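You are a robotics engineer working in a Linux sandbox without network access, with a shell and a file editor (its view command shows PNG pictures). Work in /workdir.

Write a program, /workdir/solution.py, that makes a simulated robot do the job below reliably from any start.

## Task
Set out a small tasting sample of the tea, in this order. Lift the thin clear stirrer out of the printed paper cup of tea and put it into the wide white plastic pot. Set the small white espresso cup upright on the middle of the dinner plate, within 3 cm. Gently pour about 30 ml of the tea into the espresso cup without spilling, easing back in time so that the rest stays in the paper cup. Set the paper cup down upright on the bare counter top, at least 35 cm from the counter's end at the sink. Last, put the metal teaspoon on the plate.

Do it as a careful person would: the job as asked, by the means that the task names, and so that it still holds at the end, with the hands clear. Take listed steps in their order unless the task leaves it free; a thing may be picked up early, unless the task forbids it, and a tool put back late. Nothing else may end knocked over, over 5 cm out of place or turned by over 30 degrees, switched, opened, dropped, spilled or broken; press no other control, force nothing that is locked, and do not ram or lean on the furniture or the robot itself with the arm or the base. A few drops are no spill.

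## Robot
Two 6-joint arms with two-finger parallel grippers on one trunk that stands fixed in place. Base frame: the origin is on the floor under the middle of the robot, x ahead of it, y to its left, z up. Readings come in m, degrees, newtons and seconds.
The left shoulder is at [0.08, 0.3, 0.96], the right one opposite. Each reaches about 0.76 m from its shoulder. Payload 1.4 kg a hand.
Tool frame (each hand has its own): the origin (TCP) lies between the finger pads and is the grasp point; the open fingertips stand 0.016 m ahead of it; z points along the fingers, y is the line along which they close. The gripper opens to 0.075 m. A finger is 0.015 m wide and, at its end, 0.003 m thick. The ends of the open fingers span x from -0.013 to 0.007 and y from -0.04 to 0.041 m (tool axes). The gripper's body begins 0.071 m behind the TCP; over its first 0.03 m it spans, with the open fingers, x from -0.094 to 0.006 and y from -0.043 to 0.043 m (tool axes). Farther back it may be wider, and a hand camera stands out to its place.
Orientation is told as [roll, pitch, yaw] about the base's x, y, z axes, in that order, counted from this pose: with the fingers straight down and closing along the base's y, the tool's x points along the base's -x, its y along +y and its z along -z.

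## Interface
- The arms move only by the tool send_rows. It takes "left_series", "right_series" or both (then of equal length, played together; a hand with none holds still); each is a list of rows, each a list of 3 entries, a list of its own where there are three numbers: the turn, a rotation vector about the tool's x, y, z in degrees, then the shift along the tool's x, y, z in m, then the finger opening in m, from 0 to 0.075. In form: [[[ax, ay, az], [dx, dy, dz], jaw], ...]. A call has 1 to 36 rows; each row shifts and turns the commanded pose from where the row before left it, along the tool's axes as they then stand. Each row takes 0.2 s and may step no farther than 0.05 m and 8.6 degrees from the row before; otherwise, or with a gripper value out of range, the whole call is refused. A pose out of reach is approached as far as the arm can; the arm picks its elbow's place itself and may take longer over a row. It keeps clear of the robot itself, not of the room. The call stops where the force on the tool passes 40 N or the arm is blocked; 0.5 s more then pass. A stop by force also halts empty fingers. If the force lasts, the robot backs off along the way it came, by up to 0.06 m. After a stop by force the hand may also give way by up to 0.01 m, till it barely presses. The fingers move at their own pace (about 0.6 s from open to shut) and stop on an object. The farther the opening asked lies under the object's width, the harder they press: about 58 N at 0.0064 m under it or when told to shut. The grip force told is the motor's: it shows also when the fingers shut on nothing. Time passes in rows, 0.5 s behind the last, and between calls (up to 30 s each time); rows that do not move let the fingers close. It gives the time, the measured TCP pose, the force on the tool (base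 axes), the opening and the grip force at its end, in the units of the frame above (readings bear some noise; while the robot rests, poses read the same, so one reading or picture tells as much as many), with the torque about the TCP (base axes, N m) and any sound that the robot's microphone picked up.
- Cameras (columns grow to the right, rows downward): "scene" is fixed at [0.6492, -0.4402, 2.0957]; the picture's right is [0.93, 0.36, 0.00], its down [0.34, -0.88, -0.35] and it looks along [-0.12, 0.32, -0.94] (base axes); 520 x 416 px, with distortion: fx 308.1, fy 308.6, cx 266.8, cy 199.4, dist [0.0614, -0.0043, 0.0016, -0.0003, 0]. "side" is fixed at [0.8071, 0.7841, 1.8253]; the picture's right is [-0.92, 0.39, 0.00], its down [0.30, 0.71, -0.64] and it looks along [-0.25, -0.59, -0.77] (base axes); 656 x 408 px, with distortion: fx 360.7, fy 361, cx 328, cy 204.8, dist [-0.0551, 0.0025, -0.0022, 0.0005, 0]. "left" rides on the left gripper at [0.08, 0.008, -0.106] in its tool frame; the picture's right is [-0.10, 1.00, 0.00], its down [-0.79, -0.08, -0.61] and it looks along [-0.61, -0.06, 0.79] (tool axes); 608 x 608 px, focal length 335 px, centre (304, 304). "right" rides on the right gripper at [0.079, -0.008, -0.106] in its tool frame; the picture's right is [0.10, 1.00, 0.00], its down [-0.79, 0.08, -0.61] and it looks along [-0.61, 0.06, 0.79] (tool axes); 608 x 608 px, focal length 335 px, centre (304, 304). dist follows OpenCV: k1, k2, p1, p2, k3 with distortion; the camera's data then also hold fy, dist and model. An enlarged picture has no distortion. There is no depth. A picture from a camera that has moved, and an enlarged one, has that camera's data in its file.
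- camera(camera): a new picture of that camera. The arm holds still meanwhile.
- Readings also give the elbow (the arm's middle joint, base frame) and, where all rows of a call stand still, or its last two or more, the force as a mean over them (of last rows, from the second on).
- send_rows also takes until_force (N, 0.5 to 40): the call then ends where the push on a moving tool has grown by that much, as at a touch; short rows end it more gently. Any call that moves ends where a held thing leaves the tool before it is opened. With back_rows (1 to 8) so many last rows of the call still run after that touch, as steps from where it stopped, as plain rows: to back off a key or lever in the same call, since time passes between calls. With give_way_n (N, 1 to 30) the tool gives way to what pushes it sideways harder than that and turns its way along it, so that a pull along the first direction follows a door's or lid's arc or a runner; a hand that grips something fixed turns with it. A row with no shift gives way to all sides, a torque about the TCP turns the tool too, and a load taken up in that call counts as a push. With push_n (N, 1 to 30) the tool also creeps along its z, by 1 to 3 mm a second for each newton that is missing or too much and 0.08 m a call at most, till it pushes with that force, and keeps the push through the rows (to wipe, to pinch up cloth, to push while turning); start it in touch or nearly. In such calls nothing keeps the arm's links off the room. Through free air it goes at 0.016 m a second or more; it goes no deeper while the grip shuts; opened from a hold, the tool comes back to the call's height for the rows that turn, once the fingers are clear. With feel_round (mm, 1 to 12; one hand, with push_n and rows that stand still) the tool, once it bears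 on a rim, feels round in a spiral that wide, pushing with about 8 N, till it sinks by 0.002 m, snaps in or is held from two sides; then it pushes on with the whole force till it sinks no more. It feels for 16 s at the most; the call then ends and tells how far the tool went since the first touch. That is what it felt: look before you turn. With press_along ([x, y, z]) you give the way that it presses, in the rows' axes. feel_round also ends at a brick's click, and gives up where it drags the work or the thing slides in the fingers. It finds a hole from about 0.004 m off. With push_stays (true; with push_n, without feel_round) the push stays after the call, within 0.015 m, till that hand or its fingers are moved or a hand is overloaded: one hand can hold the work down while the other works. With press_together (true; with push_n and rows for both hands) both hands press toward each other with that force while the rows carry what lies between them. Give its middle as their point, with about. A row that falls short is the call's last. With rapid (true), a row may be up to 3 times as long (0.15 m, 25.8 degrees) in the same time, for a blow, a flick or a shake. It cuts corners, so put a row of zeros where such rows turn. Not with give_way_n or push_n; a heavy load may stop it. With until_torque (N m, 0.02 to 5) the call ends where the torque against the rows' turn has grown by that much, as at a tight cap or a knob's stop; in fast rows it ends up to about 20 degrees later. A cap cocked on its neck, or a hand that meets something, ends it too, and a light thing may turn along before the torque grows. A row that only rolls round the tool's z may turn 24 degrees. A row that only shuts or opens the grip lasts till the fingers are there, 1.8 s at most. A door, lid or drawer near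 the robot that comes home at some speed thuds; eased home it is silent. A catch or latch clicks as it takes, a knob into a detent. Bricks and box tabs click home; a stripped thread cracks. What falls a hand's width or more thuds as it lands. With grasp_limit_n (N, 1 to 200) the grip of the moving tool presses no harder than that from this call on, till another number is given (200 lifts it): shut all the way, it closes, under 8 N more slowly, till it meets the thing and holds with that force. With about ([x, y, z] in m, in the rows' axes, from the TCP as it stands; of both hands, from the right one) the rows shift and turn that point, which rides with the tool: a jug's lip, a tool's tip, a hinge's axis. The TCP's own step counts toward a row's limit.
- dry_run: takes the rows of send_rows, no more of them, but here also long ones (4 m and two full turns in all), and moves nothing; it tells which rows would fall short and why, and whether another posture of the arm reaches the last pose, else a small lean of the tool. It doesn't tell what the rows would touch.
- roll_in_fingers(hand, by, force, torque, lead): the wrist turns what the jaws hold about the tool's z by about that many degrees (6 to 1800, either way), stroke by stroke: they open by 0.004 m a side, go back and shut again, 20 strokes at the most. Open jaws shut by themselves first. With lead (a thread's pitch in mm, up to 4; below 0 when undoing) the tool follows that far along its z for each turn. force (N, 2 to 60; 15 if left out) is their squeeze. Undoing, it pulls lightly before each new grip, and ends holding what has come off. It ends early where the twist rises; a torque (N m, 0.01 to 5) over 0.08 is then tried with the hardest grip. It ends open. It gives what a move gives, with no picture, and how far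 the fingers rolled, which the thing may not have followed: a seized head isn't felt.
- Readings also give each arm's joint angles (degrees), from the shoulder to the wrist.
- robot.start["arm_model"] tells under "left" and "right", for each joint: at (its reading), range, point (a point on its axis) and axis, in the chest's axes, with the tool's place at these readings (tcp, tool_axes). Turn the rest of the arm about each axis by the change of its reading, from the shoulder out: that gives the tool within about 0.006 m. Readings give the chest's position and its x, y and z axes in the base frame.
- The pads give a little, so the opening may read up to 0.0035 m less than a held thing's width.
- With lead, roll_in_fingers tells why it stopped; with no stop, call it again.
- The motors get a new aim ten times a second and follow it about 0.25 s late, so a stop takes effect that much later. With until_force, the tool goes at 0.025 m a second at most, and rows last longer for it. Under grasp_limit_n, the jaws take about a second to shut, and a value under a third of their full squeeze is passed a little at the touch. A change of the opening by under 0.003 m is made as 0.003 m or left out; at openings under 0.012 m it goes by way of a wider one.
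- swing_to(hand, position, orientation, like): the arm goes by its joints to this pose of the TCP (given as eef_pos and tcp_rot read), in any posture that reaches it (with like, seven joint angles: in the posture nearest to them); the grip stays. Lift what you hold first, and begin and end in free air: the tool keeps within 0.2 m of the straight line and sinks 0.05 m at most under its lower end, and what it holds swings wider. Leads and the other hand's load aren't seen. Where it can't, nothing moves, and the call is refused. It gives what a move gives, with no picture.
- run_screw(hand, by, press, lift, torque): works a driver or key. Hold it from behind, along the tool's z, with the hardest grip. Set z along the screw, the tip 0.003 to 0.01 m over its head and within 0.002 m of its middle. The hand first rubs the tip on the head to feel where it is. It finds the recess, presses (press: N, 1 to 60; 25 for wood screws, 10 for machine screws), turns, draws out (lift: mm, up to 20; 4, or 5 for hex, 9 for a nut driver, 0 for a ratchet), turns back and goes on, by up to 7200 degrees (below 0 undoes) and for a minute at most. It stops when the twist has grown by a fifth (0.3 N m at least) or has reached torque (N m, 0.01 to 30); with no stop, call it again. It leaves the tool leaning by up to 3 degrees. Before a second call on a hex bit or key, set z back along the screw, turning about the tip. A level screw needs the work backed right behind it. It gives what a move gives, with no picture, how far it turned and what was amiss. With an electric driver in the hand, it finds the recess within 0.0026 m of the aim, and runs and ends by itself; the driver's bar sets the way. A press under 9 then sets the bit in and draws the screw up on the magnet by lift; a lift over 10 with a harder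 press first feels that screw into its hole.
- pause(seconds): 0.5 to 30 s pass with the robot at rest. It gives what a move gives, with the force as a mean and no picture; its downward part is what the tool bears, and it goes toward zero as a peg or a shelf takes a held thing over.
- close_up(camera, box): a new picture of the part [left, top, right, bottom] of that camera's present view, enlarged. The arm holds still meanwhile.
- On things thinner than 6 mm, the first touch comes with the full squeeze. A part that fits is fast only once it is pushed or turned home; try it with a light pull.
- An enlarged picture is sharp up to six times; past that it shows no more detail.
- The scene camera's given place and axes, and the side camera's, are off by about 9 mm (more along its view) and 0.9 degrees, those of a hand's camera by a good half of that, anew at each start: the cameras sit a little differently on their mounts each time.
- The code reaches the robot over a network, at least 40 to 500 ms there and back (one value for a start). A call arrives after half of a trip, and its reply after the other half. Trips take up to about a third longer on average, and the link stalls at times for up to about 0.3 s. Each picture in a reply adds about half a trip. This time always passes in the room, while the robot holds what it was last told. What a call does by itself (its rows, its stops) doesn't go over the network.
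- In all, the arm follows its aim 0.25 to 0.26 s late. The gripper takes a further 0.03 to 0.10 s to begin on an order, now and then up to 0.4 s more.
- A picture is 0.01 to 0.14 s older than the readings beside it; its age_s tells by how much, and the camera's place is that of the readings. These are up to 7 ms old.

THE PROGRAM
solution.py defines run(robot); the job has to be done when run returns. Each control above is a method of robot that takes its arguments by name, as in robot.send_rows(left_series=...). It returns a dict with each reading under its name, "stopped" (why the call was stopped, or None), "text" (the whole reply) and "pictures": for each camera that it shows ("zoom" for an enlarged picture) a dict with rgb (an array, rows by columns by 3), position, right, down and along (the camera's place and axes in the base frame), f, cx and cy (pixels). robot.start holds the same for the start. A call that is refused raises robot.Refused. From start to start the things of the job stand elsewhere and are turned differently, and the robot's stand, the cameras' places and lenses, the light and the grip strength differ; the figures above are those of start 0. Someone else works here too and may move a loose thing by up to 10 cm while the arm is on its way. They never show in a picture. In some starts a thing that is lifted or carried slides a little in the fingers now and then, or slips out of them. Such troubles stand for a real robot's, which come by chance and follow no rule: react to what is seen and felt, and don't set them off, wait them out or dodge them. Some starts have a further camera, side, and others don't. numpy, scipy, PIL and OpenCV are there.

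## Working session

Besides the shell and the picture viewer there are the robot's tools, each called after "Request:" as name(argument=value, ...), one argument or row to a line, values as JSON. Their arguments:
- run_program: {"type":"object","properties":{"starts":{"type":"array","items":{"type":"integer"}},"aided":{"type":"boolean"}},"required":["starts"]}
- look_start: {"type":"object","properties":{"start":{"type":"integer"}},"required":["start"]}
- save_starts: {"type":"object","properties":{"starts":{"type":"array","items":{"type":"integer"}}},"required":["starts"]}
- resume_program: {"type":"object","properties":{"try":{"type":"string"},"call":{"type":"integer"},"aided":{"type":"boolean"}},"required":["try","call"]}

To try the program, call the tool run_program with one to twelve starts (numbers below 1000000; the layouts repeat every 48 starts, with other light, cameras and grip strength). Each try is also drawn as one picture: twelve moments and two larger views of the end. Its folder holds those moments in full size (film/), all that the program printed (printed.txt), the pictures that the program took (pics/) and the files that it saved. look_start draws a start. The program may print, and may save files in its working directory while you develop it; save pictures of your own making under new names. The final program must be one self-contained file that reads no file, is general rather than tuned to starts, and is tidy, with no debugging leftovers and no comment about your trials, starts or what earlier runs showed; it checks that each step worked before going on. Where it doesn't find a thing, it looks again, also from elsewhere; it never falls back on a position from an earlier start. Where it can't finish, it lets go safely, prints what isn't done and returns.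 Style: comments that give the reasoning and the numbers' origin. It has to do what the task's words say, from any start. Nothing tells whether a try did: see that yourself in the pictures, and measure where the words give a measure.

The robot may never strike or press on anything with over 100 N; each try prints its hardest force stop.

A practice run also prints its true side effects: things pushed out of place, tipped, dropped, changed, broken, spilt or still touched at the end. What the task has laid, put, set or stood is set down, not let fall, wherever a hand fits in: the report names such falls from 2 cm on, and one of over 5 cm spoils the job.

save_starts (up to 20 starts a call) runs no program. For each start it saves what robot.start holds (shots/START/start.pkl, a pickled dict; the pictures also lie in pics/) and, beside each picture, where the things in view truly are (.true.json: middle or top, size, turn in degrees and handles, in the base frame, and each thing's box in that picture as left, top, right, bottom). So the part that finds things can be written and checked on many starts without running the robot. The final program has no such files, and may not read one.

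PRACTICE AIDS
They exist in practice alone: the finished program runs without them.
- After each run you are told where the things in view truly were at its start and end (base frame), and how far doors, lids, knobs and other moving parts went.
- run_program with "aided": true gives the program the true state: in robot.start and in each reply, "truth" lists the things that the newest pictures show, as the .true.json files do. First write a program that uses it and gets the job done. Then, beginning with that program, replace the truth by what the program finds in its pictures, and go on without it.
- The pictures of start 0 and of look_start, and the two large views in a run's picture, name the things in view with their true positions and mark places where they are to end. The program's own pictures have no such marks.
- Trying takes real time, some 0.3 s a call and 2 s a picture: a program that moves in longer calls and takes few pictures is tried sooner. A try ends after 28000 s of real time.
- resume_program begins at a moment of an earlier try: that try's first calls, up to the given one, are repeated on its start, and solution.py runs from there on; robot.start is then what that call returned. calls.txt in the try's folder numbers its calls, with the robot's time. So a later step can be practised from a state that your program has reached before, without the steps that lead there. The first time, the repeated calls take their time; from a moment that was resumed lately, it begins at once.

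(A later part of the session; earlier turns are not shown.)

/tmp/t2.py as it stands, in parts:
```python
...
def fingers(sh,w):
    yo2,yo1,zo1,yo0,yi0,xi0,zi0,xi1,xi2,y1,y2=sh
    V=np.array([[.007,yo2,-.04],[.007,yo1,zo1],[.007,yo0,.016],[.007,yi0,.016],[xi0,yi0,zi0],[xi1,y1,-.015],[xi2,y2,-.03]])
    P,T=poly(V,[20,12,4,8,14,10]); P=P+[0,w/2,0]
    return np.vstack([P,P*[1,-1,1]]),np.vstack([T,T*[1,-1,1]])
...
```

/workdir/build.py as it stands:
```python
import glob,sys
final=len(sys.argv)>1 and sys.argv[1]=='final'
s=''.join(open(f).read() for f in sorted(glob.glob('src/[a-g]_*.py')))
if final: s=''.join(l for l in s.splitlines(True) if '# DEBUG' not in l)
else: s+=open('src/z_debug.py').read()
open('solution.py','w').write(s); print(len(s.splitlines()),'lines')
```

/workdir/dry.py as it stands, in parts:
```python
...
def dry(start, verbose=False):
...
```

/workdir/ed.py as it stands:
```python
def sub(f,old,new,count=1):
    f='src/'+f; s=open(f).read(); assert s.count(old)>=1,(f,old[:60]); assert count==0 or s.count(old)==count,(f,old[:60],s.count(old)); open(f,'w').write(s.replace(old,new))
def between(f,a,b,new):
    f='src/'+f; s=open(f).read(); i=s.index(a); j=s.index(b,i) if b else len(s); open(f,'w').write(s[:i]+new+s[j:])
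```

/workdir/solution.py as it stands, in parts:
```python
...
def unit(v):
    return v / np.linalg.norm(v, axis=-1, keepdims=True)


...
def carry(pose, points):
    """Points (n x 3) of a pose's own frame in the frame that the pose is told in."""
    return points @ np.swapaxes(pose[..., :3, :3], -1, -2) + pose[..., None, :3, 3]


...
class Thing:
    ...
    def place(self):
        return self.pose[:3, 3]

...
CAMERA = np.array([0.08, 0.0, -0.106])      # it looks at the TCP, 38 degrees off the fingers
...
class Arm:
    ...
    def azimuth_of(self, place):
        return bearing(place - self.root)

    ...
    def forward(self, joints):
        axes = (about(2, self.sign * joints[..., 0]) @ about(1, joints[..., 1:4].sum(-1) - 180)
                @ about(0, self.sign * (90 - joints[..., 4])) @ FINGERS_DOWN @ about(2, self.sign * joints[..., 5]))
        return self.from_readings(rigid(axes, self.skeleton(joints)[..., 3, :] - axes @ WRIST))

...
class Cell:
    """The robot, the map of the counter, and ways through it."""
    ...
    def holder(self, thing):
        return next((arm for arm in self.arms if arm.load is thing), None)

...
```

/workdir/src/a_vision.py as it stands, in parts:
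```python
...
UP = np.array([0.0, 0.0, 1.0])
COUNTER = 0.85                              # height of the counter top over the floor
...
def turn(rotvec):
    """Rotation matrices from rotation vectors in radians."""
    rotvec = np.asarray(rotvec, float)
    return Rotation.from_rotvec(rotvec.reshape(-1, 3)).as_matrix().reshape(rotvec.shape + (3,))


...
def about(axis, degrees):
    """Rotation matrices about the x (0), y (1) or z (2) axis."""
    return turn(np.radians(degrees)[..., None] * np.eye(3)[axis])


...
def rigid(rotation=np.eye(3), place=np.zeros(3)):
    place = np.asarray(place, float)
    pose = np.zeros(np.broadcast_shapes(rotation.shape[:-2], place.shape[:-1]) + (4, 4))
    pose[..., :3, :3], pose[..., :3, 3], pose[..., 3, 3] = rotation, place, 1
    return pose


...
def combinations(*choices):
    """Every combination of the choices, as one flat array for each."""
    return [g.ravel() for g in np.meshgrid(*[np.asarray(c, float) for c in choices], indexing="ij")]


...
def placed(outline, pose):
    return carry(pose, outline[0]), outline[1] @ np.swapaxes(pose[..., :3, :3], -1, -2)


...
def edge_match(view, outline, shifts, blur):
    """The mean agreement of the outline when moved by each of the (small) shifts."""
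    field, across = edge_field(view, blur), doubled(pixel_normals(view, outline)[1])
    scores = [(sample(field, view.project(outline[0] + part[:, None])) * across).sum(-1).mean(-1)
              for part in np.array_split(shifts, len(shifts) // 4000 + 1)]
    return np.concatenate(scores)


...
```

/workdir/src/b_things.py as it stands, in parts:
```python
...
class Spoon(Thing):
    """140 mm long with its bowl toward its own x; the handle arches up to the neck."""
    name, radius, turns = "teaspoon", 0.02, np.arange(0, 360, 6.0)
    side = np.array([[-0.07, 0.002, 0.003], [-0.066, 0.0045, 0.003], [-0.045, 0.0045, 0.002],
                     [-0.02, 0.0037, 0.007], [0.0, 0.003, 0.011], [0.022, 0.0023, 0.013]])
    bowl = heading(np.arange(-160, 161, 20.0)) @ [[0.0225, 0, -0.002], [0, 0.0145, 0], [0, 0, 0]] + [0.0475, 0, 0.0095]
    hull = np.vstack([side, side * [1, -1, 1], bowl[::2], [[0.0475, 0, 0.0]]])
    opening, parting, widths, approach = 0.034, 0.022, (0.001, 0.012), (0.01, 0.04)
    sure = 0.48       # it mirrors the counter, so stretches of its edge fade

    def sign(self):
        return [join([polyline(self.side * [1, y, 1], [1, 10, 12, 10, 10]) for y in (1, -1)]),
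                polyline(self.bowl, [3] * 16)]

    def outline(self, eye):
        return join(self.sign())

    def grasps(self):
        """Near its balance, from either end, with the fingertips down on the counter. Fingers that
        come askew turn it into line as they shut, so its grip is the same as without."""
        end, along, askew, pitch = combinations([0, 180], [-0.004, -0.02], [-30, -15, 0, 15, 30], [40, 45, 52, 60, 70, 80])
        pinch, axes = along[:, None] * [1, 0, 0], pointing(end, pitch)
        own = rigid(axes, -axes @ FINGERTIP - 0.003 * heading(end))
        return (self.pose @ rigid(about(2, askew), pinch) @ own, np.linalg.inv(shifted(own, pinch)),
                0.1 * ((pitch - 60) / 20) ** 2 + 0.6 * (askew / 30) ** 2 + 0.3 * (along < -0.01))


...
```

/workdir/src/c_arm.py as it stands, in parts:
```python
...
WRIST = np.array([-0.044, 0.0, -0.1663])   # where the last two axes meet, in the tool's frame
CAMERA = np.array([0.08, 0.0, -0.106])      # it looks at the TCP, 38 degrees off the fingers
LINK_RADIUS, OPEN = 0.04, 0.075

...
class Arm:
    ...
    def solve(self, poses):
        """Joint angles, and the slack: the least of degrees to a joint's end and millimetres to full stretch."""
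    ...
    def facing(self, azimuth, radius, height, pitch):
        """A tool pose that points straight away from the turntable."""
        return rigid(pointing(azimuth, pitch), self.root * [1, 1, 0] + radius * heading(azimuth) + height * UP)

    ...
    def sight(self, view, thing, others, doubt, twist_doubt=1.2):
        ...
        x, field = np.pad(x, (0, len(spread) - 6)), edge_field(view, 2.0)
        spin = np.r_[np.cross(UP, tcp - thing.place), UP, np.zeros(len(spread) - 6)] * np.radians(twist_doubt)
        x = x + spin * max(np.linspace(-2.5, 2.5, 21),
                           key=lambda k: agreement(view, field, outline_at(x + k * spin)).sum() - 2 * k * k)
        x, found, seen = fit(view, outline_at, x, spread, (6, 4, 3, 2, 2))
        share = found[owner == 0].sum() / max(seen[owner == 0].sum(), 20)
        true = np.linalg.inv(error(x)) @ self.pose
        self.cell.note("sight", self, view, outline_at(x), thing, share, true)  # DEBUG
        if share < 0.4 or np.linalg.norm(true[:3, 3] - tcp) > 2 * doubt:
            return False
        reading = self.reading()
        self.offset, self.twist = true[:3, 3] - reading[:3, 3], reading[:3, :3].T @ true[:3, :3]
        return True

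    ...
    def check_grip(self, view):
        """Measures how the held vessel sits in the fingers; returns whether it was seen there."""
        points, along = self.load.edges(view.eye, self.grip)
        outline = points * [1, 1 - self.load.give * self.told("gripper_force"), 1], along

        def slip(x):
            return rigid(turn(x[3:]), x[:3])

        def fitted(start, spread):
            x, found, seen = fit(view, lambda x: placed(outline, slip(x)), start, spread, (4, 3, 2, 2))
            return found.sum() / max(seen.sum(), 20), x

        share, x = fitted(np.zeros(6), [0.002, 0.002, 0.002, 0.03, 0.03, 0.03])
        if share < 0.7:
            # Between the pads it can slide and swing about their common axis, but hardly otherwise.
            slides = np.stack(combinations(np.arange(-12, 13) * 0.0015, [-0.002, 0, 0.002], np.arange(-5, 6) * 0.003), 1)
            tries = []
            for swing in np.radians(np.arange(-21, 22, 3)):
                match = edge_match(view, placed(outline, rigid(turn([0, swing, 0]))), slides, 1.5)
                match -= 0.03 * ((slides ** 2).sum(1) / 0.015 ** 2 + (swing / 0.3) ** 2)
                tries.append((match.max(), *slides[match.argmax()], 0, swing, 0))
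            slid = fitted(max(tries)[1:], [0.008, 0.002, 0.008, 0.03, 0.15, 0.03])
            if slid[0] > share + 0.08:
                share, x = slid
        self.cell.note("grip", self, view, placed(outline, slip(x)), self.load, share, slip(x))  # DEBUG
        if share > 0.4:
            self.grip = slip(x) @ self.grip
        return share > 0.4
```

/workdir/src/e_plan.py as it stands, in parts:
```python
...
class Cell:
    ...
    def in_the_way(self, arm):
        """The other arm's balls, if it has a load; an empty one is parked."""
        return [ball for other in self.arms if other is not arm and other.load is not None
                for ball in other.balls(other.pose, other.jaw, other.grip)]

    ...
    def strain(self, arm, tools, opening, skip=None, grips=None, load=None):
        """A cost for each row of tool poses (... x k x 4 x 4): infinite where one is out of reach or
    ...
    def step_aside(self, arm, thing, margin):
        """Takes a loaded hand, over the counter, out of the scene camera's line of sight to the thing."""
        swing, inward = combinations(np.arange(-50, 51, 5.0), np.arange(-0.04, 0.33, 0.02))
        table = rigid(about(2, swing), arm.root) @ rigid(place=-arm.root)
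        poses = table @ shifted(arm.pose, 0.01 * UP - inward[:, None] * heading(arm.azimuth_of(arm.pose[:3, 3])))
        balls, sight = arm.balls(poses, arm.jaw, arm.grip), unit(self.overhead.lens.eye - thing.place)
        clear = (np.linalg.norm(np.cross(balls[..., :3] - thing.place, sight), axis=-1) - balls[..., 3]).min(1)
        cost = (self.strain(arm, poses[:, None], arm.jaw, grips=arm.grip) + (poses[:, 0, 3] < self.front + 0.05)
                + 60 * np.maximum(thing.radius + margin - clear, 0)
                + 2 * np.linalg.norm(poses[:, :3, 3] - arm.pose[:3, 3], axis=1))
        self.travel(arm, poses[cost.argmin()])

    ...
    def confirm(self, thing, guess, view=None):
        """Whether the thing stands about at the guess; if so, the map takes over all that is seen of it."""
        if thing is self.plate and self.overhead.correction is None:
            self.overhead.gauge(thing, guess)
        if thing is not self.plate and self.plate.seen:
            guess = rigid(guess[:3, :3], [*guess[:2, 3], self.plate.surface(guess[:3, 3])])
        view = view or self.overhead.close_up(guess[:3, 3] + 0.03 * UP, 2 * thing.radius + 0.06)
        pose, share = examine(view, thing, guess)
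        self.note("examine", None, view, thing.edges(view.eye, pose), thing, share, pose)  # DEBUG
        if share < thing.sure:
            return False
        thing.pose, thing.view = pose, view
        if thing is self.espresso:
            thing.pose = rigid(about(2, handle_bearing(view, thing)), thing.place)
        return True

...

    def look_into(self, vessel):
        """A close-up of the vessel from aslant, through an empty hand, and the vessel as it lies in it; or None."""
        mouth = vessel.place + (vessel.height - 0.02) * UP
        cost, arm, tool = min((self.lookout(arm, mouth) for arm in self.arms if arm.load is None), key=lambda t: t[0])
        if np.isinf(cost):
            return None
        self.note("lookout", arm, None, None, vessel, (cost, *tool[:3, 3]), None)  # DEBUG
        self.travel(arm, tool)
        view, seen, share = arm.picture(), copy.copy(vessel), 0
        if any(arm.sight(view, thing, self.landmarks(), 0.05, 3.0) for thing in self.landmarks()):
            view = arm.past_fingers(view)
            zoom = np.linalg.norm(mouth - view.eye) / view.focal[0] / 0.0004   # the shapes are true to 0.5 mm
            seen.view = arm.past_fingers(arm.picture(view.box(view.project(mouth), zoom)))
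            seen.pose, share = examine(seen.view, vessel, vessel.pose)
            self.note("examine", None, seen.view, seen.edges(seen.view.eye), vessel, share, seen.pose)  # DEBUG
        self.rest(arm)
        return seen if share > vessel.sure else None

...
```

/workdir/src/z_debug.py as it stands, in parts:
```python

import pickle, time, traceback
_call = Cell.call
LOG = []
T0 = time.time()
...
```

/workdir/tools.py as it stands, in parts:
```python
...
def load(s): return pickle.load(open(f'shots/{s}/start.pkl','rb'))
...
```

```bash
cd /workdir && cat > t.py <<'EOF'
import dry, sys, numpy as np
import solution as S
from solution import *
P=S._print
old=Cell.lookout
rng=np.random.default_rng(0)
def lookout(self, arm, place):
    if self.holder(self.cup):
        lim=arm.limits.copy(); az=arm.sign*arm.azimuth_of(place)
        lim[0]=az-25,az+25
        J=lim[:,0]+3+(lim[:,1]-lim[:,0]-6)*rng.random((400000,6))
        J[:,2]=rng.uniform(20,60,len(J)); J[:,4]=rng.uniform(60,120,len(J))
        T=arm.forward(J)
        eye=carry(T,CAMERA[None])[:,0]; d=unit(place-eye); loc=np.einsum('nji,nj->ni',T[:,:3,:3],d)
        ax=np.array([[0,1,0],[-.79,0,-.61],[-.61,0,.79]]); c=loc@ax.T
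        u,v=c[:,0]/c[:,2],c[:,1]/c[:,2]
        ok=(c[:,2]>0)&(abs(u)<.7)&(v<-.0)&(v>-.7)&(eye[:,2]>1.)
        el=np.degrees(np.arcsin(-d[:,2]))*ok
        k=el.argmax()
        P('  ',arm.side,place.round(2),'el %.0f'%el[k],J[k].round(),eye[k].round(2),(u[k].round(2),v[k].round(2)), [int((el*(abs(J[:,5])<m)).max()) for m in (20,60,90)])
        if s==0: P(arm.limits, arm.root)
        raise SystemExit
    return old(self,arm,place)
Cell.lookout=lookout
for s in [0,3,4,7,16,19,41]:
    P(s,end='')
    try: dry.dry(s)
    except SystemExit: pass
EOF
python t.py
```

```text
0   left [ 0.72 -0.25  0.89] el 53 [  49.   31.   31.   48.   89. -114.] [ 0.47 -0.    1.35] (np.float64(-0.7), np.float64(-0.53)) [32, 39, 46]
[[-148.  173.]
 [ -88.  118.]
 [   2.  175.]
 [ -88.   88.]
 [   2.  178.]
 [-118.  118.]] [0.06   0.2999 0.96  ]
3   left [ 0.7  -0.19  0.89] el 57 [ 37.  50.  31.  35. 108. 114.] [ 0.51 -0.14  1.2 ] (np.float64(0.68), np.float64(-0.51)) [34, 42, 49]
4   right [0.76 0.19 0.89] el 53 [  41.   54.   26.   27.   93. -114.] [0.59 0.01 1.22] (np.float64(0.59), np.float64(-0.29)) [33, 39, 46]
7   left [ 0.64 -0.16  0.89] el 66 [  48.   68.   25.   25.  101. -111.] [ 0.57 -0.09  1.1 ] (np.float64(-0.63), np.float64(-0.22)) [39, 47, 56]
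16   left [ 0.71 -0.31  0.89] el 50 [ 41.  47.  21.  38.  97. 109.] [ 0.42 -0.16  1.29] (np.float64(0.67), np.float64(-0.42)) [31, 37, 44]
19   right [0.74 0.24 0.89] el 53 [  40.   48.   25.   30.   89. -114.] [ 0.57 -0.01  1.29] (np.float64(0.64), np.float64(-0.17)) [32, 39, 45]
41   left [ 0.77 -0.26  0.89] el 50 [  43.   48.   22.   40.   82. -110.] [ 0.56 -0.02  1.27] (np.float64(-0.64), np.float64(-0.57)) [31, 37, 44]
```

```bash
cd /workdir && cat > t.py <<'EOF'
from ed import *
between('e_plan.py', '    def lookout(self', '    def look_into(', '''    def lookout(self, arm, place):
        """The cost and tool pose from which the hand's camera best looks down on the place, at about 52 degrees.
        For a far place the hand has to roll, which brings the camera up from under it."""
        aside, radius, height, pitch, roll = combinations(
            np.arange(-20, 21, 5), np.arange(0.3, 0.76, 0.04), np.arange(0.2, 0.5, 0.04), np.arange(0, 81, 10),
            [-100, -70, 0, 70, 100])
        tools = arm.facing(arm.azimuth_of(place) + aside, radius[:, None], COUNTER + height[:, None], pitch)
        tools = tools @ rigid(about(2, roll))
        back = unit(carry(tools, CAMERA[None])[:, 0] - place)
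        right, down, along = CAMERA_AXES @ np.einsum("nji,nj->in", tools[:, :3, :3], -back)
        slope = np.degrees(np.arcsin(back[:, 2]))
        # The picture reaches to 0.9, and its lower half shows the fingers. Farther back the tall clutter begins.
        good = (np.abs(right) < 0.65 * along) & (np.abs(down + 0.35 * along) < 0.3 * along)
        good &= (np.abs(slope - 52) < 11) & (tools[:, 0, 3] < self.front + 0.3)
        for *middle, size in self.in_the_way(arm):
            good &= np.linalg.norm(np.cross(middle - place, back), axis=1) > size + 0.04
        cost = np.full(len(tools), np.inf)
        cost[good] = self.strain(arm, tools[good, None], OPEN) + ((slope[good] - 52) / 12) ** 2 + height[good]
        return cost.min(), arm, tools[cost.argmin()]

''')
sub('c_arm.py', 'CAMERA = np.array([0.08, 0.0, -0.106])      # it looks at the TCP, 38 degrees off the fingers\n',
 'CAMERA, CAMERA_AXES = np.array([0.08, 0.0, -0.106]), np.array([[0, 1, 0], [-0.79, 0, -0.61], [-0.61, 0, 0.79]])\n')
sub('e_plan.py', '''        """Takes a loaded hand, over the counter, out of the scene camera's line of sight to the thing."""
''', '''        """Takes a loaded hand, over the counter, out of the lines in which the scene camera and the other hand see the thing."""
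''')
sub('e_plan.py', '''        balls, sight = arm.balls(poses, arm.jaw, arm.grip), unit(self.overhead.lens.eye - thing.place)
        clear = (np.linalg.norm(np.cross(balls[..., :3] - thing.place, sight), axis=-1) - balls[..., 3]).min(1)
''', '''        other = next(other for other in self.arms if other is not arm)
        sights = [self.overhead.lens.eye - thing.place] + [other.root + UP - thing.place] * (arm.load is self.cup)
        balls = arm.balls(poses, arm.jaw, arm.grip)
        clear = np.min([np.linalg.norm(np.cross(balls[..., :3] - thing.place, unit(sight)), axis=-1) - balls[..., 3]
                        for sight in sights], axis=(0, 2))
''')
sub('e_plan.py', 'vessel, (cost, *tool[:3, 3]), None)', 'vessel, (cost, *tool[:3, 3], np.degrees(np.arcsin(unit(carry(tool, CAMERA[None])[0] - mouth)[2])), arm.solve(tool)[0][5]), None)')
EOF
python t.py; python build.py; (python dry.py $(seq 0 2 47 | grep -v -x -e 2 -e 46) > dryA.txt 2>&1 &  python dry.py $(seq 1 2 47) > dryB.txt 2>&1; wait); cat dryA.txt dryB.txt | grep -v "plan\| pour" | awk '/^[0-9]/{printf "\n%s ", $0; next} /lookout/{printf " L%s", $0; next} {print}' | sed 's/  */ /g; s/lookout//g' | cut -c1-260
```

```text
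1782 lines

0 ok | sim 205 s, 69 calls, cpu 3 s L 28  [ 0.45 0.5 -0.43 1.05 50.97 -65.04] L 42  [ 1.14 0.5 -0.14 1.21 48.33 -98.16] L 51  [ 1.14 0.5 -0.14 1.21 48.33 -98.16]
4 ok | sim 244 s, 82 calls, cpu 4 s L 30  [ 0.46 0.65 -0.1 1.05 50.47 67.55] L 44  [ 1.12 0.53 0.1 1.21 48.64 -98.16] L 53  [ 1.12 0.53 0.1 1.21 48.64 -98.16]
6 ok | sim 208 s, 70 calls, cpu 5 s L 29  [ 0.45 0.47 -0.51 1.05 50.94 65.04] L 43  [ 1.09 0.5 -0.14 1.21 49.38 -98.16] L 52  [ 1.09 0.5 -0.14 1.21 49.38 -98.16]
8 ok | sim 203 s, 70 calls, cpu 4 s L 29  [ 0.45 0.54 -0.44 1.05 53.18 -66.02] L 43  [ 1.130e+00 5.700e-01 -5.000e-02 1.210e+00 4.853e+01 9.816e+01] L 52  [ 1.130e+00 5.700e-01 -5.000e-02 1.210e+00 4.853e+01 9.816e+01]
10 ok | sim 201 s, 70 calls, cpu 3 s L 29  [ 0.45 0.47 -0.51 1.05 50.97 65.04] L 43  [ 1.08 0.56 -0.19 1.09 47.75 -98.43] L 52  [ 1.08 0.56 -0.19 1.09 47.75 -98.43]
12 ok | sim 203 s, 70 calls, cpu 4 s L 29  [ 0.44 0.51 -0.39 1.05 52.61 65.04] L 43  [ 8.700e-01 6.100e-01 -6.000e-02 1.050e+00 5.259e+01 9.758e+01] L 52  [ 8.700e-01 6.100e-01 -6.000e-02 1.050e+00 5.259e+01 9.758e+01]
14 ok | sim 198 s, 70 calls, cpu 4 s L 29  [ 0.45 0.47 -0.51 1.05 50.98 65.04] L 43  [ 1.1 0.5 -0.13 1.21 49.27 -98.16] L 52  [ 1.1 0.5 -0.13 1.21 49.27 -98.16]
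16 ok | sim 196 s, 69 calls, cpu 3 s L 28  [ 0.47 0.46 -0.6 1.05 50.24 65.52] L 42  [ 1.36 0.47 -0.16 1.21 45.29 -98.16] L 51  [ 1.36 0.47 -0.16 1.21 45.29 -98.16]
18 ok | sim 205 s, 70 calls, cpu 6 s L 29  [ 0.44 0.51 -0.39 1.05 52.62 -65.04] L 43  [ 0.91 0.56 -0.14 1.09 51.23 -97.58] L 52  [ 0.91 0.56 -0.14 1.09 51.23 -97.58]
20 ok | sim 209 s, 70 calls, cpu 3 s L 29  [ 0.44 0.51 -0.39 1.05 52.61 -65.04] L 43  [ 0.99 0.53 -0.1 1.13 49.63 -97.37] L 52  [ 0.99 0.53 -0.1 1.13 49.63 -97.37]
22 ok | sim 204 s, 70 calls, cpu 4 s L 29  [ 0.45 0.47 -0.51 1.05 50.95 65.04] L 43  [ 1.2 0.48 -0.16 1.21 47.25 -98.16] L 52  [ 1.2 0.48 -0.16 1.21 47.25 -98.16]
24 ok | sim 204 s, 70 calls, cpu 4 s L 29  [ 0.45 0.5 -0.43 1.05 50.94 -65.04] L 43  [ 1.07 0.58 -0.11 1.13 48.26 98.31] L 52  [ 1.07 0.58 -0.11 1.13 48.26 98.31]
26 ok | sim 204 s, 70 calls, cpu 5 s L 29  [ 0.45 0.47 -0.51 1.05 50.98 65.04] L 43  [ 1.13 0.45 -0.18 1.21 48.58 -98.16] L 52  [ 1.13 0.45 -0.18 1.21 48.58 -98.16]
28 ok | sim 238 s, 82 calls, cpu 5 s L 30  [ 4.400e-01 5.900e-01 -5.000e-02 1.050e+00 5.250e+01 -6.671e+01] L 44  [1.210e+00 5.900e-01 2.000e-02 1.210e+00 4.706e+01 9.816e+01] L 53  [1.210e+00 5.900e-01 2.000e-02 1.210e+00 4.706e+01 9.816e+01]
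30 ok | sim 199 s, 70 calls, cpu 6 s L 29  [ 0.44 0.51 -0.39 1.05 52.64 -65.04] L 43  [ 0.56 0.52 -0.12 1.09 49.63 67.55] L 52  [ 0.56 0.52 -0.12 1.09 49.63 67.55]
32 ok | sim 218 s, 71 calls, cpu 3 s L 30  [ 0.45 0.47 -0.09 1.05 50.73 -65.04] L 44  [ 1.09 0.61 0.14 1.09 47.44 -98.43] L 53  [ 1.09 0.61 0.14 1.09 47.44 -98.43]
34 ok | sim 200 s, 70 calls, cpu 4 s L 29  [ 0.45 0.47 -0.51 1.05 50.95 65.04] L 43  [ 1.300e+00 5.700e-01 -6.000e-02 1.210e+00 4.590e+01 9.816e+01] L 52  [ 1.300e+00 5.700e-01 -6.000e-02 1.210e+00 4.590e+01 9.816e+01]
36 ok | sim 205 s, 70 calls, cpu 4 s L 29  [ 0.44 0.51 -0.39 1.05 52.62 -65.04] L 43  [ 1.080e+00 5.700e-01 -5.000e-02 1.210e+00 4.980e+01 -9.816e+01] L 52  [ 1.080e+00 5.700e-01 -5.000e-02 1.210e+00 4.980e+01 -9.816e+01]
38 ok | sim 211 s, 70 calls, cpu 4 s L 29  [ 0.39 0.52 -0.34 1.05 49.84 0. ] L 43  [ 9.300e-01 5.700e-01 -5.000e-02 1.090e+00 5.021e+01 -9.737e+01] L 52  [ 9.300e-01 5.700e-01 -5.000e-02 1.090e+00 5.021e+01 -9.737e+01]
40 ok | sim 199 s, 70 calls, cpu 5 s L 29  [ 0.45 0.5 -0.43 1.05 50.94 -65.04] L 43  [ 1.1 0.61 -0.13 1.09 47.3 98.43] L 52  [ 1.1 0.61 -0.13 1.09 47.3 98.43]
42 ok | sim 205 s, 70 calls, cpu 3 s L 29  [ 0.45 0.5 -0.43 1.05 50.94 -65.04] L 43  [ 1.04 0.56 -0.19 1.09 48.34 -98.43] L 52  [ 1.04 0.56 -0.19 1.09 48.34 -98.43]
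44 ok | sim 199 s, 70 calls, cpu 4 s L 29  [ 0.44 0.51 -0.39 1.05 52.61 65.04] L 43  [ 0.94 0.51 -0.18 1.09 49.92 -97.58] L 52  [ 0.94 0.51 -0.18 1.09 49.92 -97.58]
1 ok | sim 205 s, 70 calls, cpu 4 s L 29  [ 0.45 0.47 -0.51 1.05 50.98 65.04] L 43  [ 1.09 0.52 -0.11 1.21 49.57 -98.16] L 52  [ 1.09 0.52 -0.11 1.21 49.57 -98.16]
3 ok | sim 206 s, 70 calls, cpu 4 s L 29  [ 0.45 0.5 -0.43 1.05 50.95 -65.04] L 43  [ 9.800e-01 6.200e-01 -6.000e-02 1.090e+00 4.873e+01 9.758e+01] L 52  [ 9.800e-01 6.200e-01 -6.000e-02 1.090e+00 4.873e+01 9.758e+01]
5 ok | sim 203 s, 70 calls, cpu 5 s L 29  [ 0.45 0.54 -0.44 1.05 53.19 66.02] L 43  [ 9.200e-01 5.900e-01 -9.000e-02 1.090e+00 5.328e+01 9.758e+01] L 52  [ 9.200e-01 5.900e-01 -9.000e-02 1.090e+00 5.328e+01 9.758e+01]
7 ok | sim 198 s, 70 calls, cpu 4 s L 29  [ 0.44 0.51 -0.39 1.05 52.64 -65.04] L 43  [ 8.500e-01 5.800e-01 -4.000e-02 1.050e+00 5.212e+01 9.673e+01] L 52  [ 8.500e-01 5.800e-01 -4.000e-02 1.050e+00 5.212e+01 9.673e+01]
9 ok | sim 203 s, 70 calls, cpu 6 s L 29  [ 0.45 0.54 -0.44 1.05 53.18 -66.02] L 43  [ 0.87 0.52 -0.17 1.05 52.7 -97.58] L 52  [ 0.87 0.52 -0.17 1.05 52.7 -97.58]
11 ok | sim 199 s, 70 calls, cpu 8 s L 29  [ 0.44 0.51 -0.39 1.05 52.59 -65.04] L 43  [ 0.64 0.52 -0.11 1.09 47.82 -67.55] L 52  [ 0.64 0.52 -0.11 1.09 47.82 -67.55]
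13 ok | sim 199 s, 70 calls, cpu 4 s L 29  [ 0.45 0.54 -0.44 1.05 53.24 -66.02] L 43  [ 9.200e-01 6.000e-01 -8.000e-02 1.090e+00 5.090e+01 9.758e+01] L 52  [ 9.200e-01 6.000e-01 -8.000e-02 1.090e+00 5.090e+01 9.758e+01]
15 ok | sim 197 s, 70 calls, cpu 4 s L 29  [ 0.45 0.47 -0.51 1.05 50.98 65.04] L 43  [ 1.2 0.45 -0.18 1.21 47.19 -98.16] L 52  [ 1.2 0.45 -0.18 1.21 47.19 -98.16]
17 ok | sim 196 s, 70 calls, cpu 6 s L 29  [ 0.45 0.47 -0.51 1.05 50.96 65.04] L 43  [ 0.92 0.52 -0.18 1.09 53.15 -97.58] L 52  [ 0.92 0.52 -0.18 1.09 53.15 -97.58]
19 ok | sim 238 s, 82 calls, cpu 6 s L 30  [ 4.400e-01 5.900e-01 -5.000e-02 1.050e+00 5.252e+01 6.671e+01] L 44  [1.190e+00 5.800e-01 4.000e-02 1.210e+00 4.745e+01 9.816e+01] L 53  [1.190e+00 5.800e-01 4.000e-02 1.210e+00 4.745e+01 9.816e+01]
21 ok | sim 203 s, 70 calls, cpu 4 s L 29  [ 0.44 0.51 -0.39 1.05 52.64 -65.04] L 43  [ 0.95 0.58 -0.11 1.09 49.7 -97.58] L 52  [ 0.95 0.58 -0.11 1.09 49.7 -97.58]
23 ok | sim 209 s, 70 calls, cpu 3 s L 29  [ 0.44 0.51 -0.39 1.05 52.61 65.04] L 43  [ 1.070e+00 5.500e-01 -9.000e-02 1.170e+00 4.904e+01 -9.816e+01] L 52  [ 1.070e+00 5.500e-01 -9.000e-02 1.170e+00 4.904e+01 -9.816e+01]
25 ok | sim 200 s, 70 calls, cpu 2 s L 29  [ 0.44 0.51 -0.39 1.05 52.62 -65.04] L 43  [ 9.900e-01 6.400e-01 -2.000e-02 1.090e+00 4.866e+01 9.758e+01] L 52  [ 9.900e-01 6.400e-01 -2.000e-02 1.090e+00 4.866e+01 9.758e+01]
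27 ok | sim 205 s, 70 calls, cpu 4 s L 29  [ 0.45 0.5 -0.43 1.05 50.99 -65.04] L 43  [ 1.08 0.56 -0.2 1.09 47.61 -98.43] L 52  [ 1.08 0.56 -0.2 1.09 47.61 -98.43]
29 ok | sim 204 s, 70 calls, cpu 3 s L 29  [ 0.44 0.51 -0.39 1.05 52.64 -65.04] L 43  [ 0.92 0.57 -0.12 1.09 50.91 -97.58] L 52  [ 0.92 0.57 -0.12 1.09 50.91 -97.58]
31 ok | sim 204 s, 70 calls, cpu 5 s L 29  [ 0.44 0.51 -0.39 1.05 52.63 65.04] L 43  [ 8.600e-01 5.400e-01 -3.000e-02 1.130e+00 4.584e+01 6.733e+01] L 52  [ 8.600e-01 5.400e-01 -3.000e-02 1.130e+00 4.584e+01 6.733e+01]
33 ok | sim 207 s, 70 calls, cpu 3 s L 29  [ 0.45 0.54 -0.44 1.05 53.18 -66.02] L 43  [ 1.05 0.55 -0.15 1.13 49.2 -98.31] L 52  [ 1.05 0.55 -0.15 1.13 49.2 -98.31]
35 ok | sim 204 s, 70 calls, cpu 5 s L 29  [ 0.45 0.5 -0.43 1.05 50.97 -65.04] L 43  [ 1. 0.55 -0.2 1.09 49.25 -98.43] L 52  [ 1. 0.55 -0.2 1.09 49.25 -98.43]
37 ok | sim 200 s, 70 calls, cpu 4 s L 29  [ 0.47 0.51 -0.52 1.05 50.23 -65.52] L 43  [ 1.13 0.54 -0.1 1.21 48.4 98.16] L 52  [ 1.13 0.54 -0.1 1.21 48.4 98.16]
39 ok | sim 205 s, 70 calls, cpu 4 s L 29  [ 0.45 0.47 -0.51 1.05 50.96 65.04] L 43  [ 9.300e-01 6.100e-01 -7.000e-02 1.090e+00 5.013e+01 9.758e+01] L 52  [ 9.300e-01 6.100e-01 -7.000e-02 1.090e+00 5.013e+01 9.758e+01]
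41 ok | sim 232 s, 81 calls, cpu 5 s L 29  [ 0.45 0.5 -0.43 1.05 50.99 -65.04] L 43  [ 1.500e+00 5.500e-01 -9.000e-02 1.210e+00 4.389e+01 9.816e+01] L 52  [ 1.500e+00 5.500e-01 -9.000e-02 1.210e+00 4.389e+01 9.816e+01]
43 ok | sim 203 s, 70 calls, cpu 4 s L 29  [ 0.44 0.51 -0.39 1.05 52.63 65.04] L 43  [ 0.89 0.56 -0.13 1.05 50.42 -97.58] L 52  [ 0.89 0.56 -0.13 1.05 50.42 -97.58]
45 ok | sim 204 s, 70 calls, cpu 5 s L 29  [ 0.45 0.5 -0.43 1.05 50.95 -65.04] L 43  [ 9.600e-01 5.900e-01 -9.000e-02 1.090e+00 4.924e+01 9.758e+01] L 52  [ 9.600e-01 5.900e-01 -9.000e-02 1.090e+00 4.924e+01 9.758e+01]
47 ok | sim 203 s, 70 calls, cpu 6 s L 29  [ 0.45 0.5 -0.43 1.05 50.95 -65.04] L 43  [ 1.06 0.53 -0.22 1.09 48. -98.43] L 52  [ 1.06 0.53 -0.22 1.09 48. -98.43]
```

```bash
cd /workdir && cat > t.py <<'EOF'
from ed import *
sub('c_arm.py', "if share < 0.4 or np.linalg.norm", "if share < thing.sure or np.linalg.norm")
sub('b_things.py', "    sure = 0.48       # it mirrors", "    sure = 0.38       # it mirrors")
sub('e_plan.py', "        if share < thing.sure:\n            return False", "        if share < max(thing.sure, 0.48):\n            return False")
between('c_arm.py', "            # Between the pads it can slide", "            if slid[0] > share", '''            # Between the pads it mostly slides and swings about their common axis; a knock can also roll it.
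            slides = np.stack(combinations(np.arange(-12, 13) * 0.0015, np.arange(-2, 3) * 0.002, np.arange(-5, 6) * 0.003), 1)
            tries = []
            for swing, roll in np.radians(combinations(np.arange(-21, 22, 3), [-6, 0, 6])).T:
                match = edge_match(view, placed(outline, rigid(turn([0, swing, roll]))), slides, 1.5)
                match -= 0.03 * ((slides ** 2).sum(1) / 0.015 ** 2 + (swing / 0.3) ** 2 + (roll / 0.15) ** 2)
                tries.append((match.max(), *slides[match.argmax()], 0, swing, roll))
            slid = fitted(max(tries)[1:], [0.008, 0.003, 0.008, 0.03, 0.15, 0.06])
''')
sub('c_arm.py', '''        if share > 0.4:
            self.grip = slip(x) @ self.grip
        return share > 0.4
''', '''        if share > self.load.sure:
            self.grip = slip(x) @ self.grip
        return share > self.load.sure
''')
sub('z_debug.py', "import pickle, time, traceback\n", "import pickle, time, traceback\nnp.set_printoptions(suppress=True, linewidth=200)\n")
EOF
python t.py; python build.py; python dry.py 0 | tail -12
```

```text
1783 lines
70 t=201.0 r 4 [ 0.6561 -0.3014  0.97  ] [0.001, -45.008, -15.001] F [0.0, 0.3, 0.3] w 0.022 0.1 
71 t=205.4 r 18 [ 0.1728 -0.6102  1.08  ] [0.002, -25.001, -70.001] F [0.0, 0.3, 0.3] w 0.075 0.1 
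0 ok | sim 205 s, 69 calls, cpu 3 s
     plan stirrer right 0.51 az -38.0 pitch 35.0
     plan espresso cup right 0.48 az -25.0 pitch 32.0
     28 lookout [  0.45   0.5   -0.43   1.05  50.97 -65.04]
     plan paper cup right 0.73 az -22.0 pitch 30.0
     35 pour [ 70.    57.62  65.75 277.5  -65.     0.65]
     42 lookout [  1.14   0.5   -0.14   1.21  48.33 -98.16]
     44 pour [ 70.    62.14  65.75 277.5  -65.     0.65]
     51 lookout [  1.14   0.5   -0.14   1.21  48.33 -98.16]
     plan teaspoon right 0.75 az -30.0 pitch 45.0
```

Request:
run_program(
  starts=[1,7,4,16],
)

```text
start 1: the program ran to its end; ended at 309 s after 169 calls; force stops 0; side effects: none; picture: runs/011_start1/film.png
truly, at the start (base frame, m): drink stirrer middle [0.559, -0.505, 0.907], turned -92.0 degrees; deli pot middle [0.702, -0.611, 0.881], turned 152.0 degrees; espresso cup middle [0.454, -0.311, 0.878], turned -116.0 degrees; dinner plate middle [0.678, -0.253, 0.862], turned -90.0 degrees; paper cup middle [0.55, -0.498, 0.894], turned -90.0 degrees; cooled counter top top [0.71, 0.55, 0.85], turned -90.0 degrees; teaspoon middle [0.391, -0.509, 0.857], turned 152.0 degrees; ham pack middle [0.43, 0.15, 0.855], turned -90.0 degrees; cooled counter defrost button middle [0.322, -0.541, 0.678], slid to -0.0 (shut 0.0, open 0.004); cooled counter standby button middle [0.322, -0.541, 0.663], slid to -0.0 (shut 0.0, open 0.004); mince portion middle [0.66, 0.27, 0.889], turned 56.0 degrees; mince portion middle [0.66, 0.37, 0.889], turned 67.0 degrees; mince portion middle [0.66, 0.47, 0.889], turned -174.0 degrees; prep board middle [0.71, 0.37, 0.859], turned -88.0 degrees; mince portion middle [0.76, 0.37, 0.889], turned -101.0 degrees; mince portion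 middle [0.76, 0.47, 0.889], turned 175.0 degrees
truly, at the end (base frame, m): drink stirrer middle [0.702, -0.595, 0.891], turned -13.0 degrees; deli pot middle [0.702, -0.61, 0.881], turned 154.0 degrees; espresso cup middle [0.668, -0.257, 0.883], turned -156.0 degrees; dinner plate middle [0.678, -0.253, 0.862], turned -90.0 degrees; paper cup middle [0.583, -0.066, 0.894], turned -43.0 degrees; cooled counter top top [0.71, 0.55, 0.85], turned -90.0 degrees; teaspoon middle [0.658, -0.19, 0.874], turned -164.0 degrees
truly, parts that move: cooled counter defrost button slides from 0 (shut) to 4 (open) mm: -0 at the start, -0 to -0 on the way, -0 at the end; cooled counter standby button slides from 0 (shut) to 4 (open) mm: -0 at the start, -0 to -0 on the way, -0 at the end; burger press ram slides from 0 (shut) to 97 (open) mm: -0 at the start, -0 to -0 on the way, -0 at the end; burger press lever turns from 0 (shut) to 92 (open) degrees: -0 at the start, -0 to -0 on the way, -0 at the end
All done; the sample reads 30 ml.

start 7: the program ran to its end; ended at 349 s after 219 calls; force stops 0; side effects: none; picture: runs/011_start7/film.png
truly, at the start (base frame, m): drink stirrer middle [0.559, -0.405, 0.907], turned -92.0 degrees; deli pot middle [0.637, -0.561, 0.881], turned 175.0 degrees; espresso cup middle [0.429, -0.218, 0.878], turned -169.0 degrees; dinner plate middle [0.637, -0.156, 0.862], turned 0.0 degrees; paper cup middle [0.55, -0.398, 0.894], turned -90.0 degrees; teaspoon middle [0.368, -0.428, 0.857], turned 7.0 degrees; ham pack middle [0.43, 0.25, 0.855], turned -90.0 degrees; mince portion middle [0.66, 0.37, 0.889], turned 56.0 degrees; cooled counter defrost button middle [0.322, -0.441, 0.678], slid to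 -0.0 (shut 0.0, open 0.004); cooled counter standby button middle [0.322, -0.441, 0.663], slid to -0.0 (shut 0.0, open 0.004); mince portion middle [0.66, 0.47, 0.889], turned 67.0 degrees; prep board middle [0.71, 0.47, 0.859], turned -88.0 degrees; mince portion middle [0.66, 0.57, 0.889], turned -174.0 degrees; mince portion middle [0.76, 0.47, 0.889], turned -101.0 degrees; deep steel pan middle [0.592, -0.818, 0.94], turned -1.0 degrees
truly, at the end (base frame, m): drink stirrer middle [0.65, -0.555, 0.891], turned -41.0 degrees; deli pot middle [0.637, -0.562, 0.881], turned 175.0 degrees; espresso cup middle [0.627, -0.159, 0.883], turned -169.0 degrees; dinner plate middle [0.637, -0.156, 0.862], turned 0.0 degrees; paper cup middle [0.499, -0.004, 0.894], turned -50.0 degrees; teaspoon middle [0.604, -0.096, 0.874], turned 32.0 degrees
truly, parts that move: cooled counter defrost button slides from 0 (shut) to 4 (open) mm: -0 at the start, -0 to -0 on the way, -0 at the end; cooled counter standby button slides from 0 (shut) to 4 (open) mm: -0 at the start, -0 to -0 on the way, -0 at the end; burger press ram slides from 0 (shut) to 97 (open) mm: -0 at the start, -0 to -0 on the way, -0 at the end; burger press lever turns from 0 (shut) to 92 (open) degrees: -0 at the start, -0 to -0 on the way, -0 at the end; condenser panel turns from 0 (shut) to 95 (open) degrees: 0 at the start, 0 to 0 on the way, 0 at the end
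While trying to put the teaspoon on the plate: the teaspoon is no longer where it was.
While trying to put the teaspoon on the plate: the teaspoon is no longer where it was.
While trying to put the teaspoon on the plate: the fingers have missed the teaspoon.
While trying to put the teaspoon on the plate: the teaspoon is no longer where it was.
Giving up: five attempts to put the teaspoon on the plate have failed.
Not done: put the teaspoon on the plate.

start 4: the program ran to its end; ended at 423 s after 202 calls; force stops 4, the hardest at 40 N; side effects: none; picture: runs/011_start4/film.png
truly, at the start (base frame, m): drink stirrer middle [0.659, -0.105, 0.907], turned -92.0 degrees; deli pot middle [0.785, -0.22, 0.881], turned 73.0 degrees; espresso cup middle [0.469, 0.066, 0.878], turned 108.0 degrees; dinner plate middle [0.769, 0.191, 0.862], turned 104.0 degrees; paper cup middle [0.65, -0.098, 0.894], turned -90.0 degrees; cooled counter top top [0.81, 0.95, 0.85], turned -90.0 degrees; teaspoon middle [0.441, -0.24, 0.857], turned 59.0 degrees; cooled counter defrost button middle [0.422, -0.141, 0.678], slid to -0.0 (shut 0.0, open 0.004); cooled counter standby button middle [0.422, -0.141, 0.663], slid to -0.0 (shut 0.0, open 0.004); ham pack middle [0.53, 0.55, 0.855], turned -90.0 degrees; deep steel pan middle [0.692, -0.518, 0.94], turned -1.0 degrees
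truly, at the end (base frame, m): drink stirrer middle [0.783, -0.234, 0.891], turned 175.0 degrees; deli pot middle [0.785, -0.22, 0.881], turned 73.0 degrees; espresso cup middle [0.767, 0.198, 0.883], turned 176.0 degrees; dinner plate middle [0.769, 0.191, 0.862], turned 104.0 degrees; paper cup middle [0.597, 0.387, 0.894], turned -52.0 degrees; cooled counter top top [0.81, 0.95, 0.85], turned -90.0 degrees; teaspoon middle [0.441, -0.24, 0.857], turned 59.0 degrees; ham pack middle [0.531, 0.55, 0.855], turned -90.0 degrees
truly, parts that move: cooled counter defrost button slides from 0 (shut) to 4 (open) mm: -0 at the start, -0 to -0 on the way, -0 at the end; cooled counter standby button slides from 0 (shut) to 4 (open) mm: -0 at the start, -0 to -0 on the way, -0 at the end; burger press ram slides from 0 (shut) to 97 (open) mm: -0 at the start, -0 to -0 on the way, -0 at the end; burger press lever turns from 0 (shut) to 92 (open) degrees: -0 at the start, -0 to -0 on the way, -0 at the end
While trying to pour the sample: the left arm was stopped: stopped in row 4 (left hand): the force on the tool passed its limit at 40 N (the readings are from after the stop); the commanded pose is now the measured one.
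While trying to pour the sample: the paper cup cannot be tilted as it is held.
While trying to pour the sample: the left hand finds nothing under it.
While trying to pour the sample: the left arm was stopped: stopped in row 2 (left hand): the force on the tool passed its limit at 40 N (the readings are from after the stop); the commanded pose is now the measured one.
While trying to pour the sample: the paper cup cannot be tilted as it is held.
Giving up: five attempts to pour the sample have failed.
Not done: pour the sample.
Not done: put the teaspoon on the plate.

start 16: the program ran to its end; ended at 131 s after 100 calls; force stops 0; side effects: none; picture: runs/011_start16/film.png
truly, at the start (base frame, m): deli pot middle [0.663, -0.683, 0.881], turned 168.0 degrees; espresso cup middle [0.377, -0.465, 0.878], turned 83.0 degrees; dinner plate middle [0.709, -0.314, 0.862], turned 8.0 degrees; paper cup middle [0.55, -0.598, 0.894], turned -90.0 degrees; cooled counter top top [0.71, 0.45, 0.85], turned -90.0 degrees; teaspoon middle [0.393, -0.622, 0.857], turned 83.0 degrees; cooled counter defrost button middle [0.322, -0.641, 0.678], slid to -0.0 (shut 0.0, open 0.004); ham pack middle [0.43, 0.05, 0.855], turned -90.0 degrees; cooled counter standby button middle [0.322, -0.641, 0.663], slid to -0.0 (shut 0.0, open 0.004); mince portion middle [0.66, 0.27, 0.889], turned 67.0 degrees; mince portion middle [0.66, 0.37, 0.889], turned -174.0 degrees; mince portion middle [0.66, 0.17, 0.889], turned 56.0 degrees; prep board middle [0.71, 0.27, 0.859], turned -88.0 degrees; mince portion middle [0.76, 0.27, 0.889], turned -101.0 degrees; mince portion middle [0.76, 0.37, 0.889], turned 175.0 degrees; portion scale tare button middle [0.626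, 0.61, 0.914], slid to -0.0 (shut 0.0, open 0.002)
truly, at the end (base frame, m): drink stirrer middle [0.67, -0.671, 0.891], turned -20.0 degrees; deli pot middle [0.664, -0.683, 0.881], turned 170.0 degrees; espresso cup middle [0.624, -0.065, 0.878], turned 179.0 degrees; dinner plate middle [0.709, -0.314, 0.862], turned 8.0 degrees; paper cup middle [0.549, -0.597, 0.894], turned -90.0 degrees; cooled counter top top [0.71, 0.45, 0.85], turned -90.0 degrees; teaspoon middle [0.393, -0.622, 0.857], turned 83.0 degrees; cooled counter defrost button middle [0.322, -0.641, 0.678], slid to -0.0 (shut 0.0, open 0.004); cooled counter standby button middle [0.322, -0.641, 0.663], slid to -0.0 (shut 0.0, open 0.004)
truly, parts that move: cooled counter defrost button slides from 0 (shut) to 4 (open) mm: -0 at the start, -0 to -0 on the way, -0 at the end; cooled counter standby button slides from 0 (shut) to 4 (open) mm: -0 at the start, -0 to -0 on the way, -0 at the end; portion scale tare button slides from 0 (shut) to 2 (open) mm: -0 at the start, -0 to -0 on the way, -0 at the end; burger press ram slides from 0 (shut) to 97 (open) mm: -0 at the start, -0 to -0 on the way, -0 at the end; burger press lever turns from 0 (shut) to 92 (open) degrees: -0 at the start, -0 to -0 on the way, -0 at the end
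While trying to set the espresso cup on the plate: the dinner plate is no longer where it was.
While trying to set the espresso cup on the plate: the dinner plate is no longer where it was.
While trying to set the espresso cup on the plate: the dinner plate is no longer where it was.
While trying to set the espresso cup on the plate: the dinner plate is no longer where it was.
While trying to set the espresso cup on the plate: the dinner plate is no longer where it was.
Giving up: five attempts to set the espresso cup on the plate have failed.
Not done: set the espresso cup on the plate.
Not done: pour the sample.
Not done: set the paper cup down.
Not done: put the teaspoon on the plate.
```

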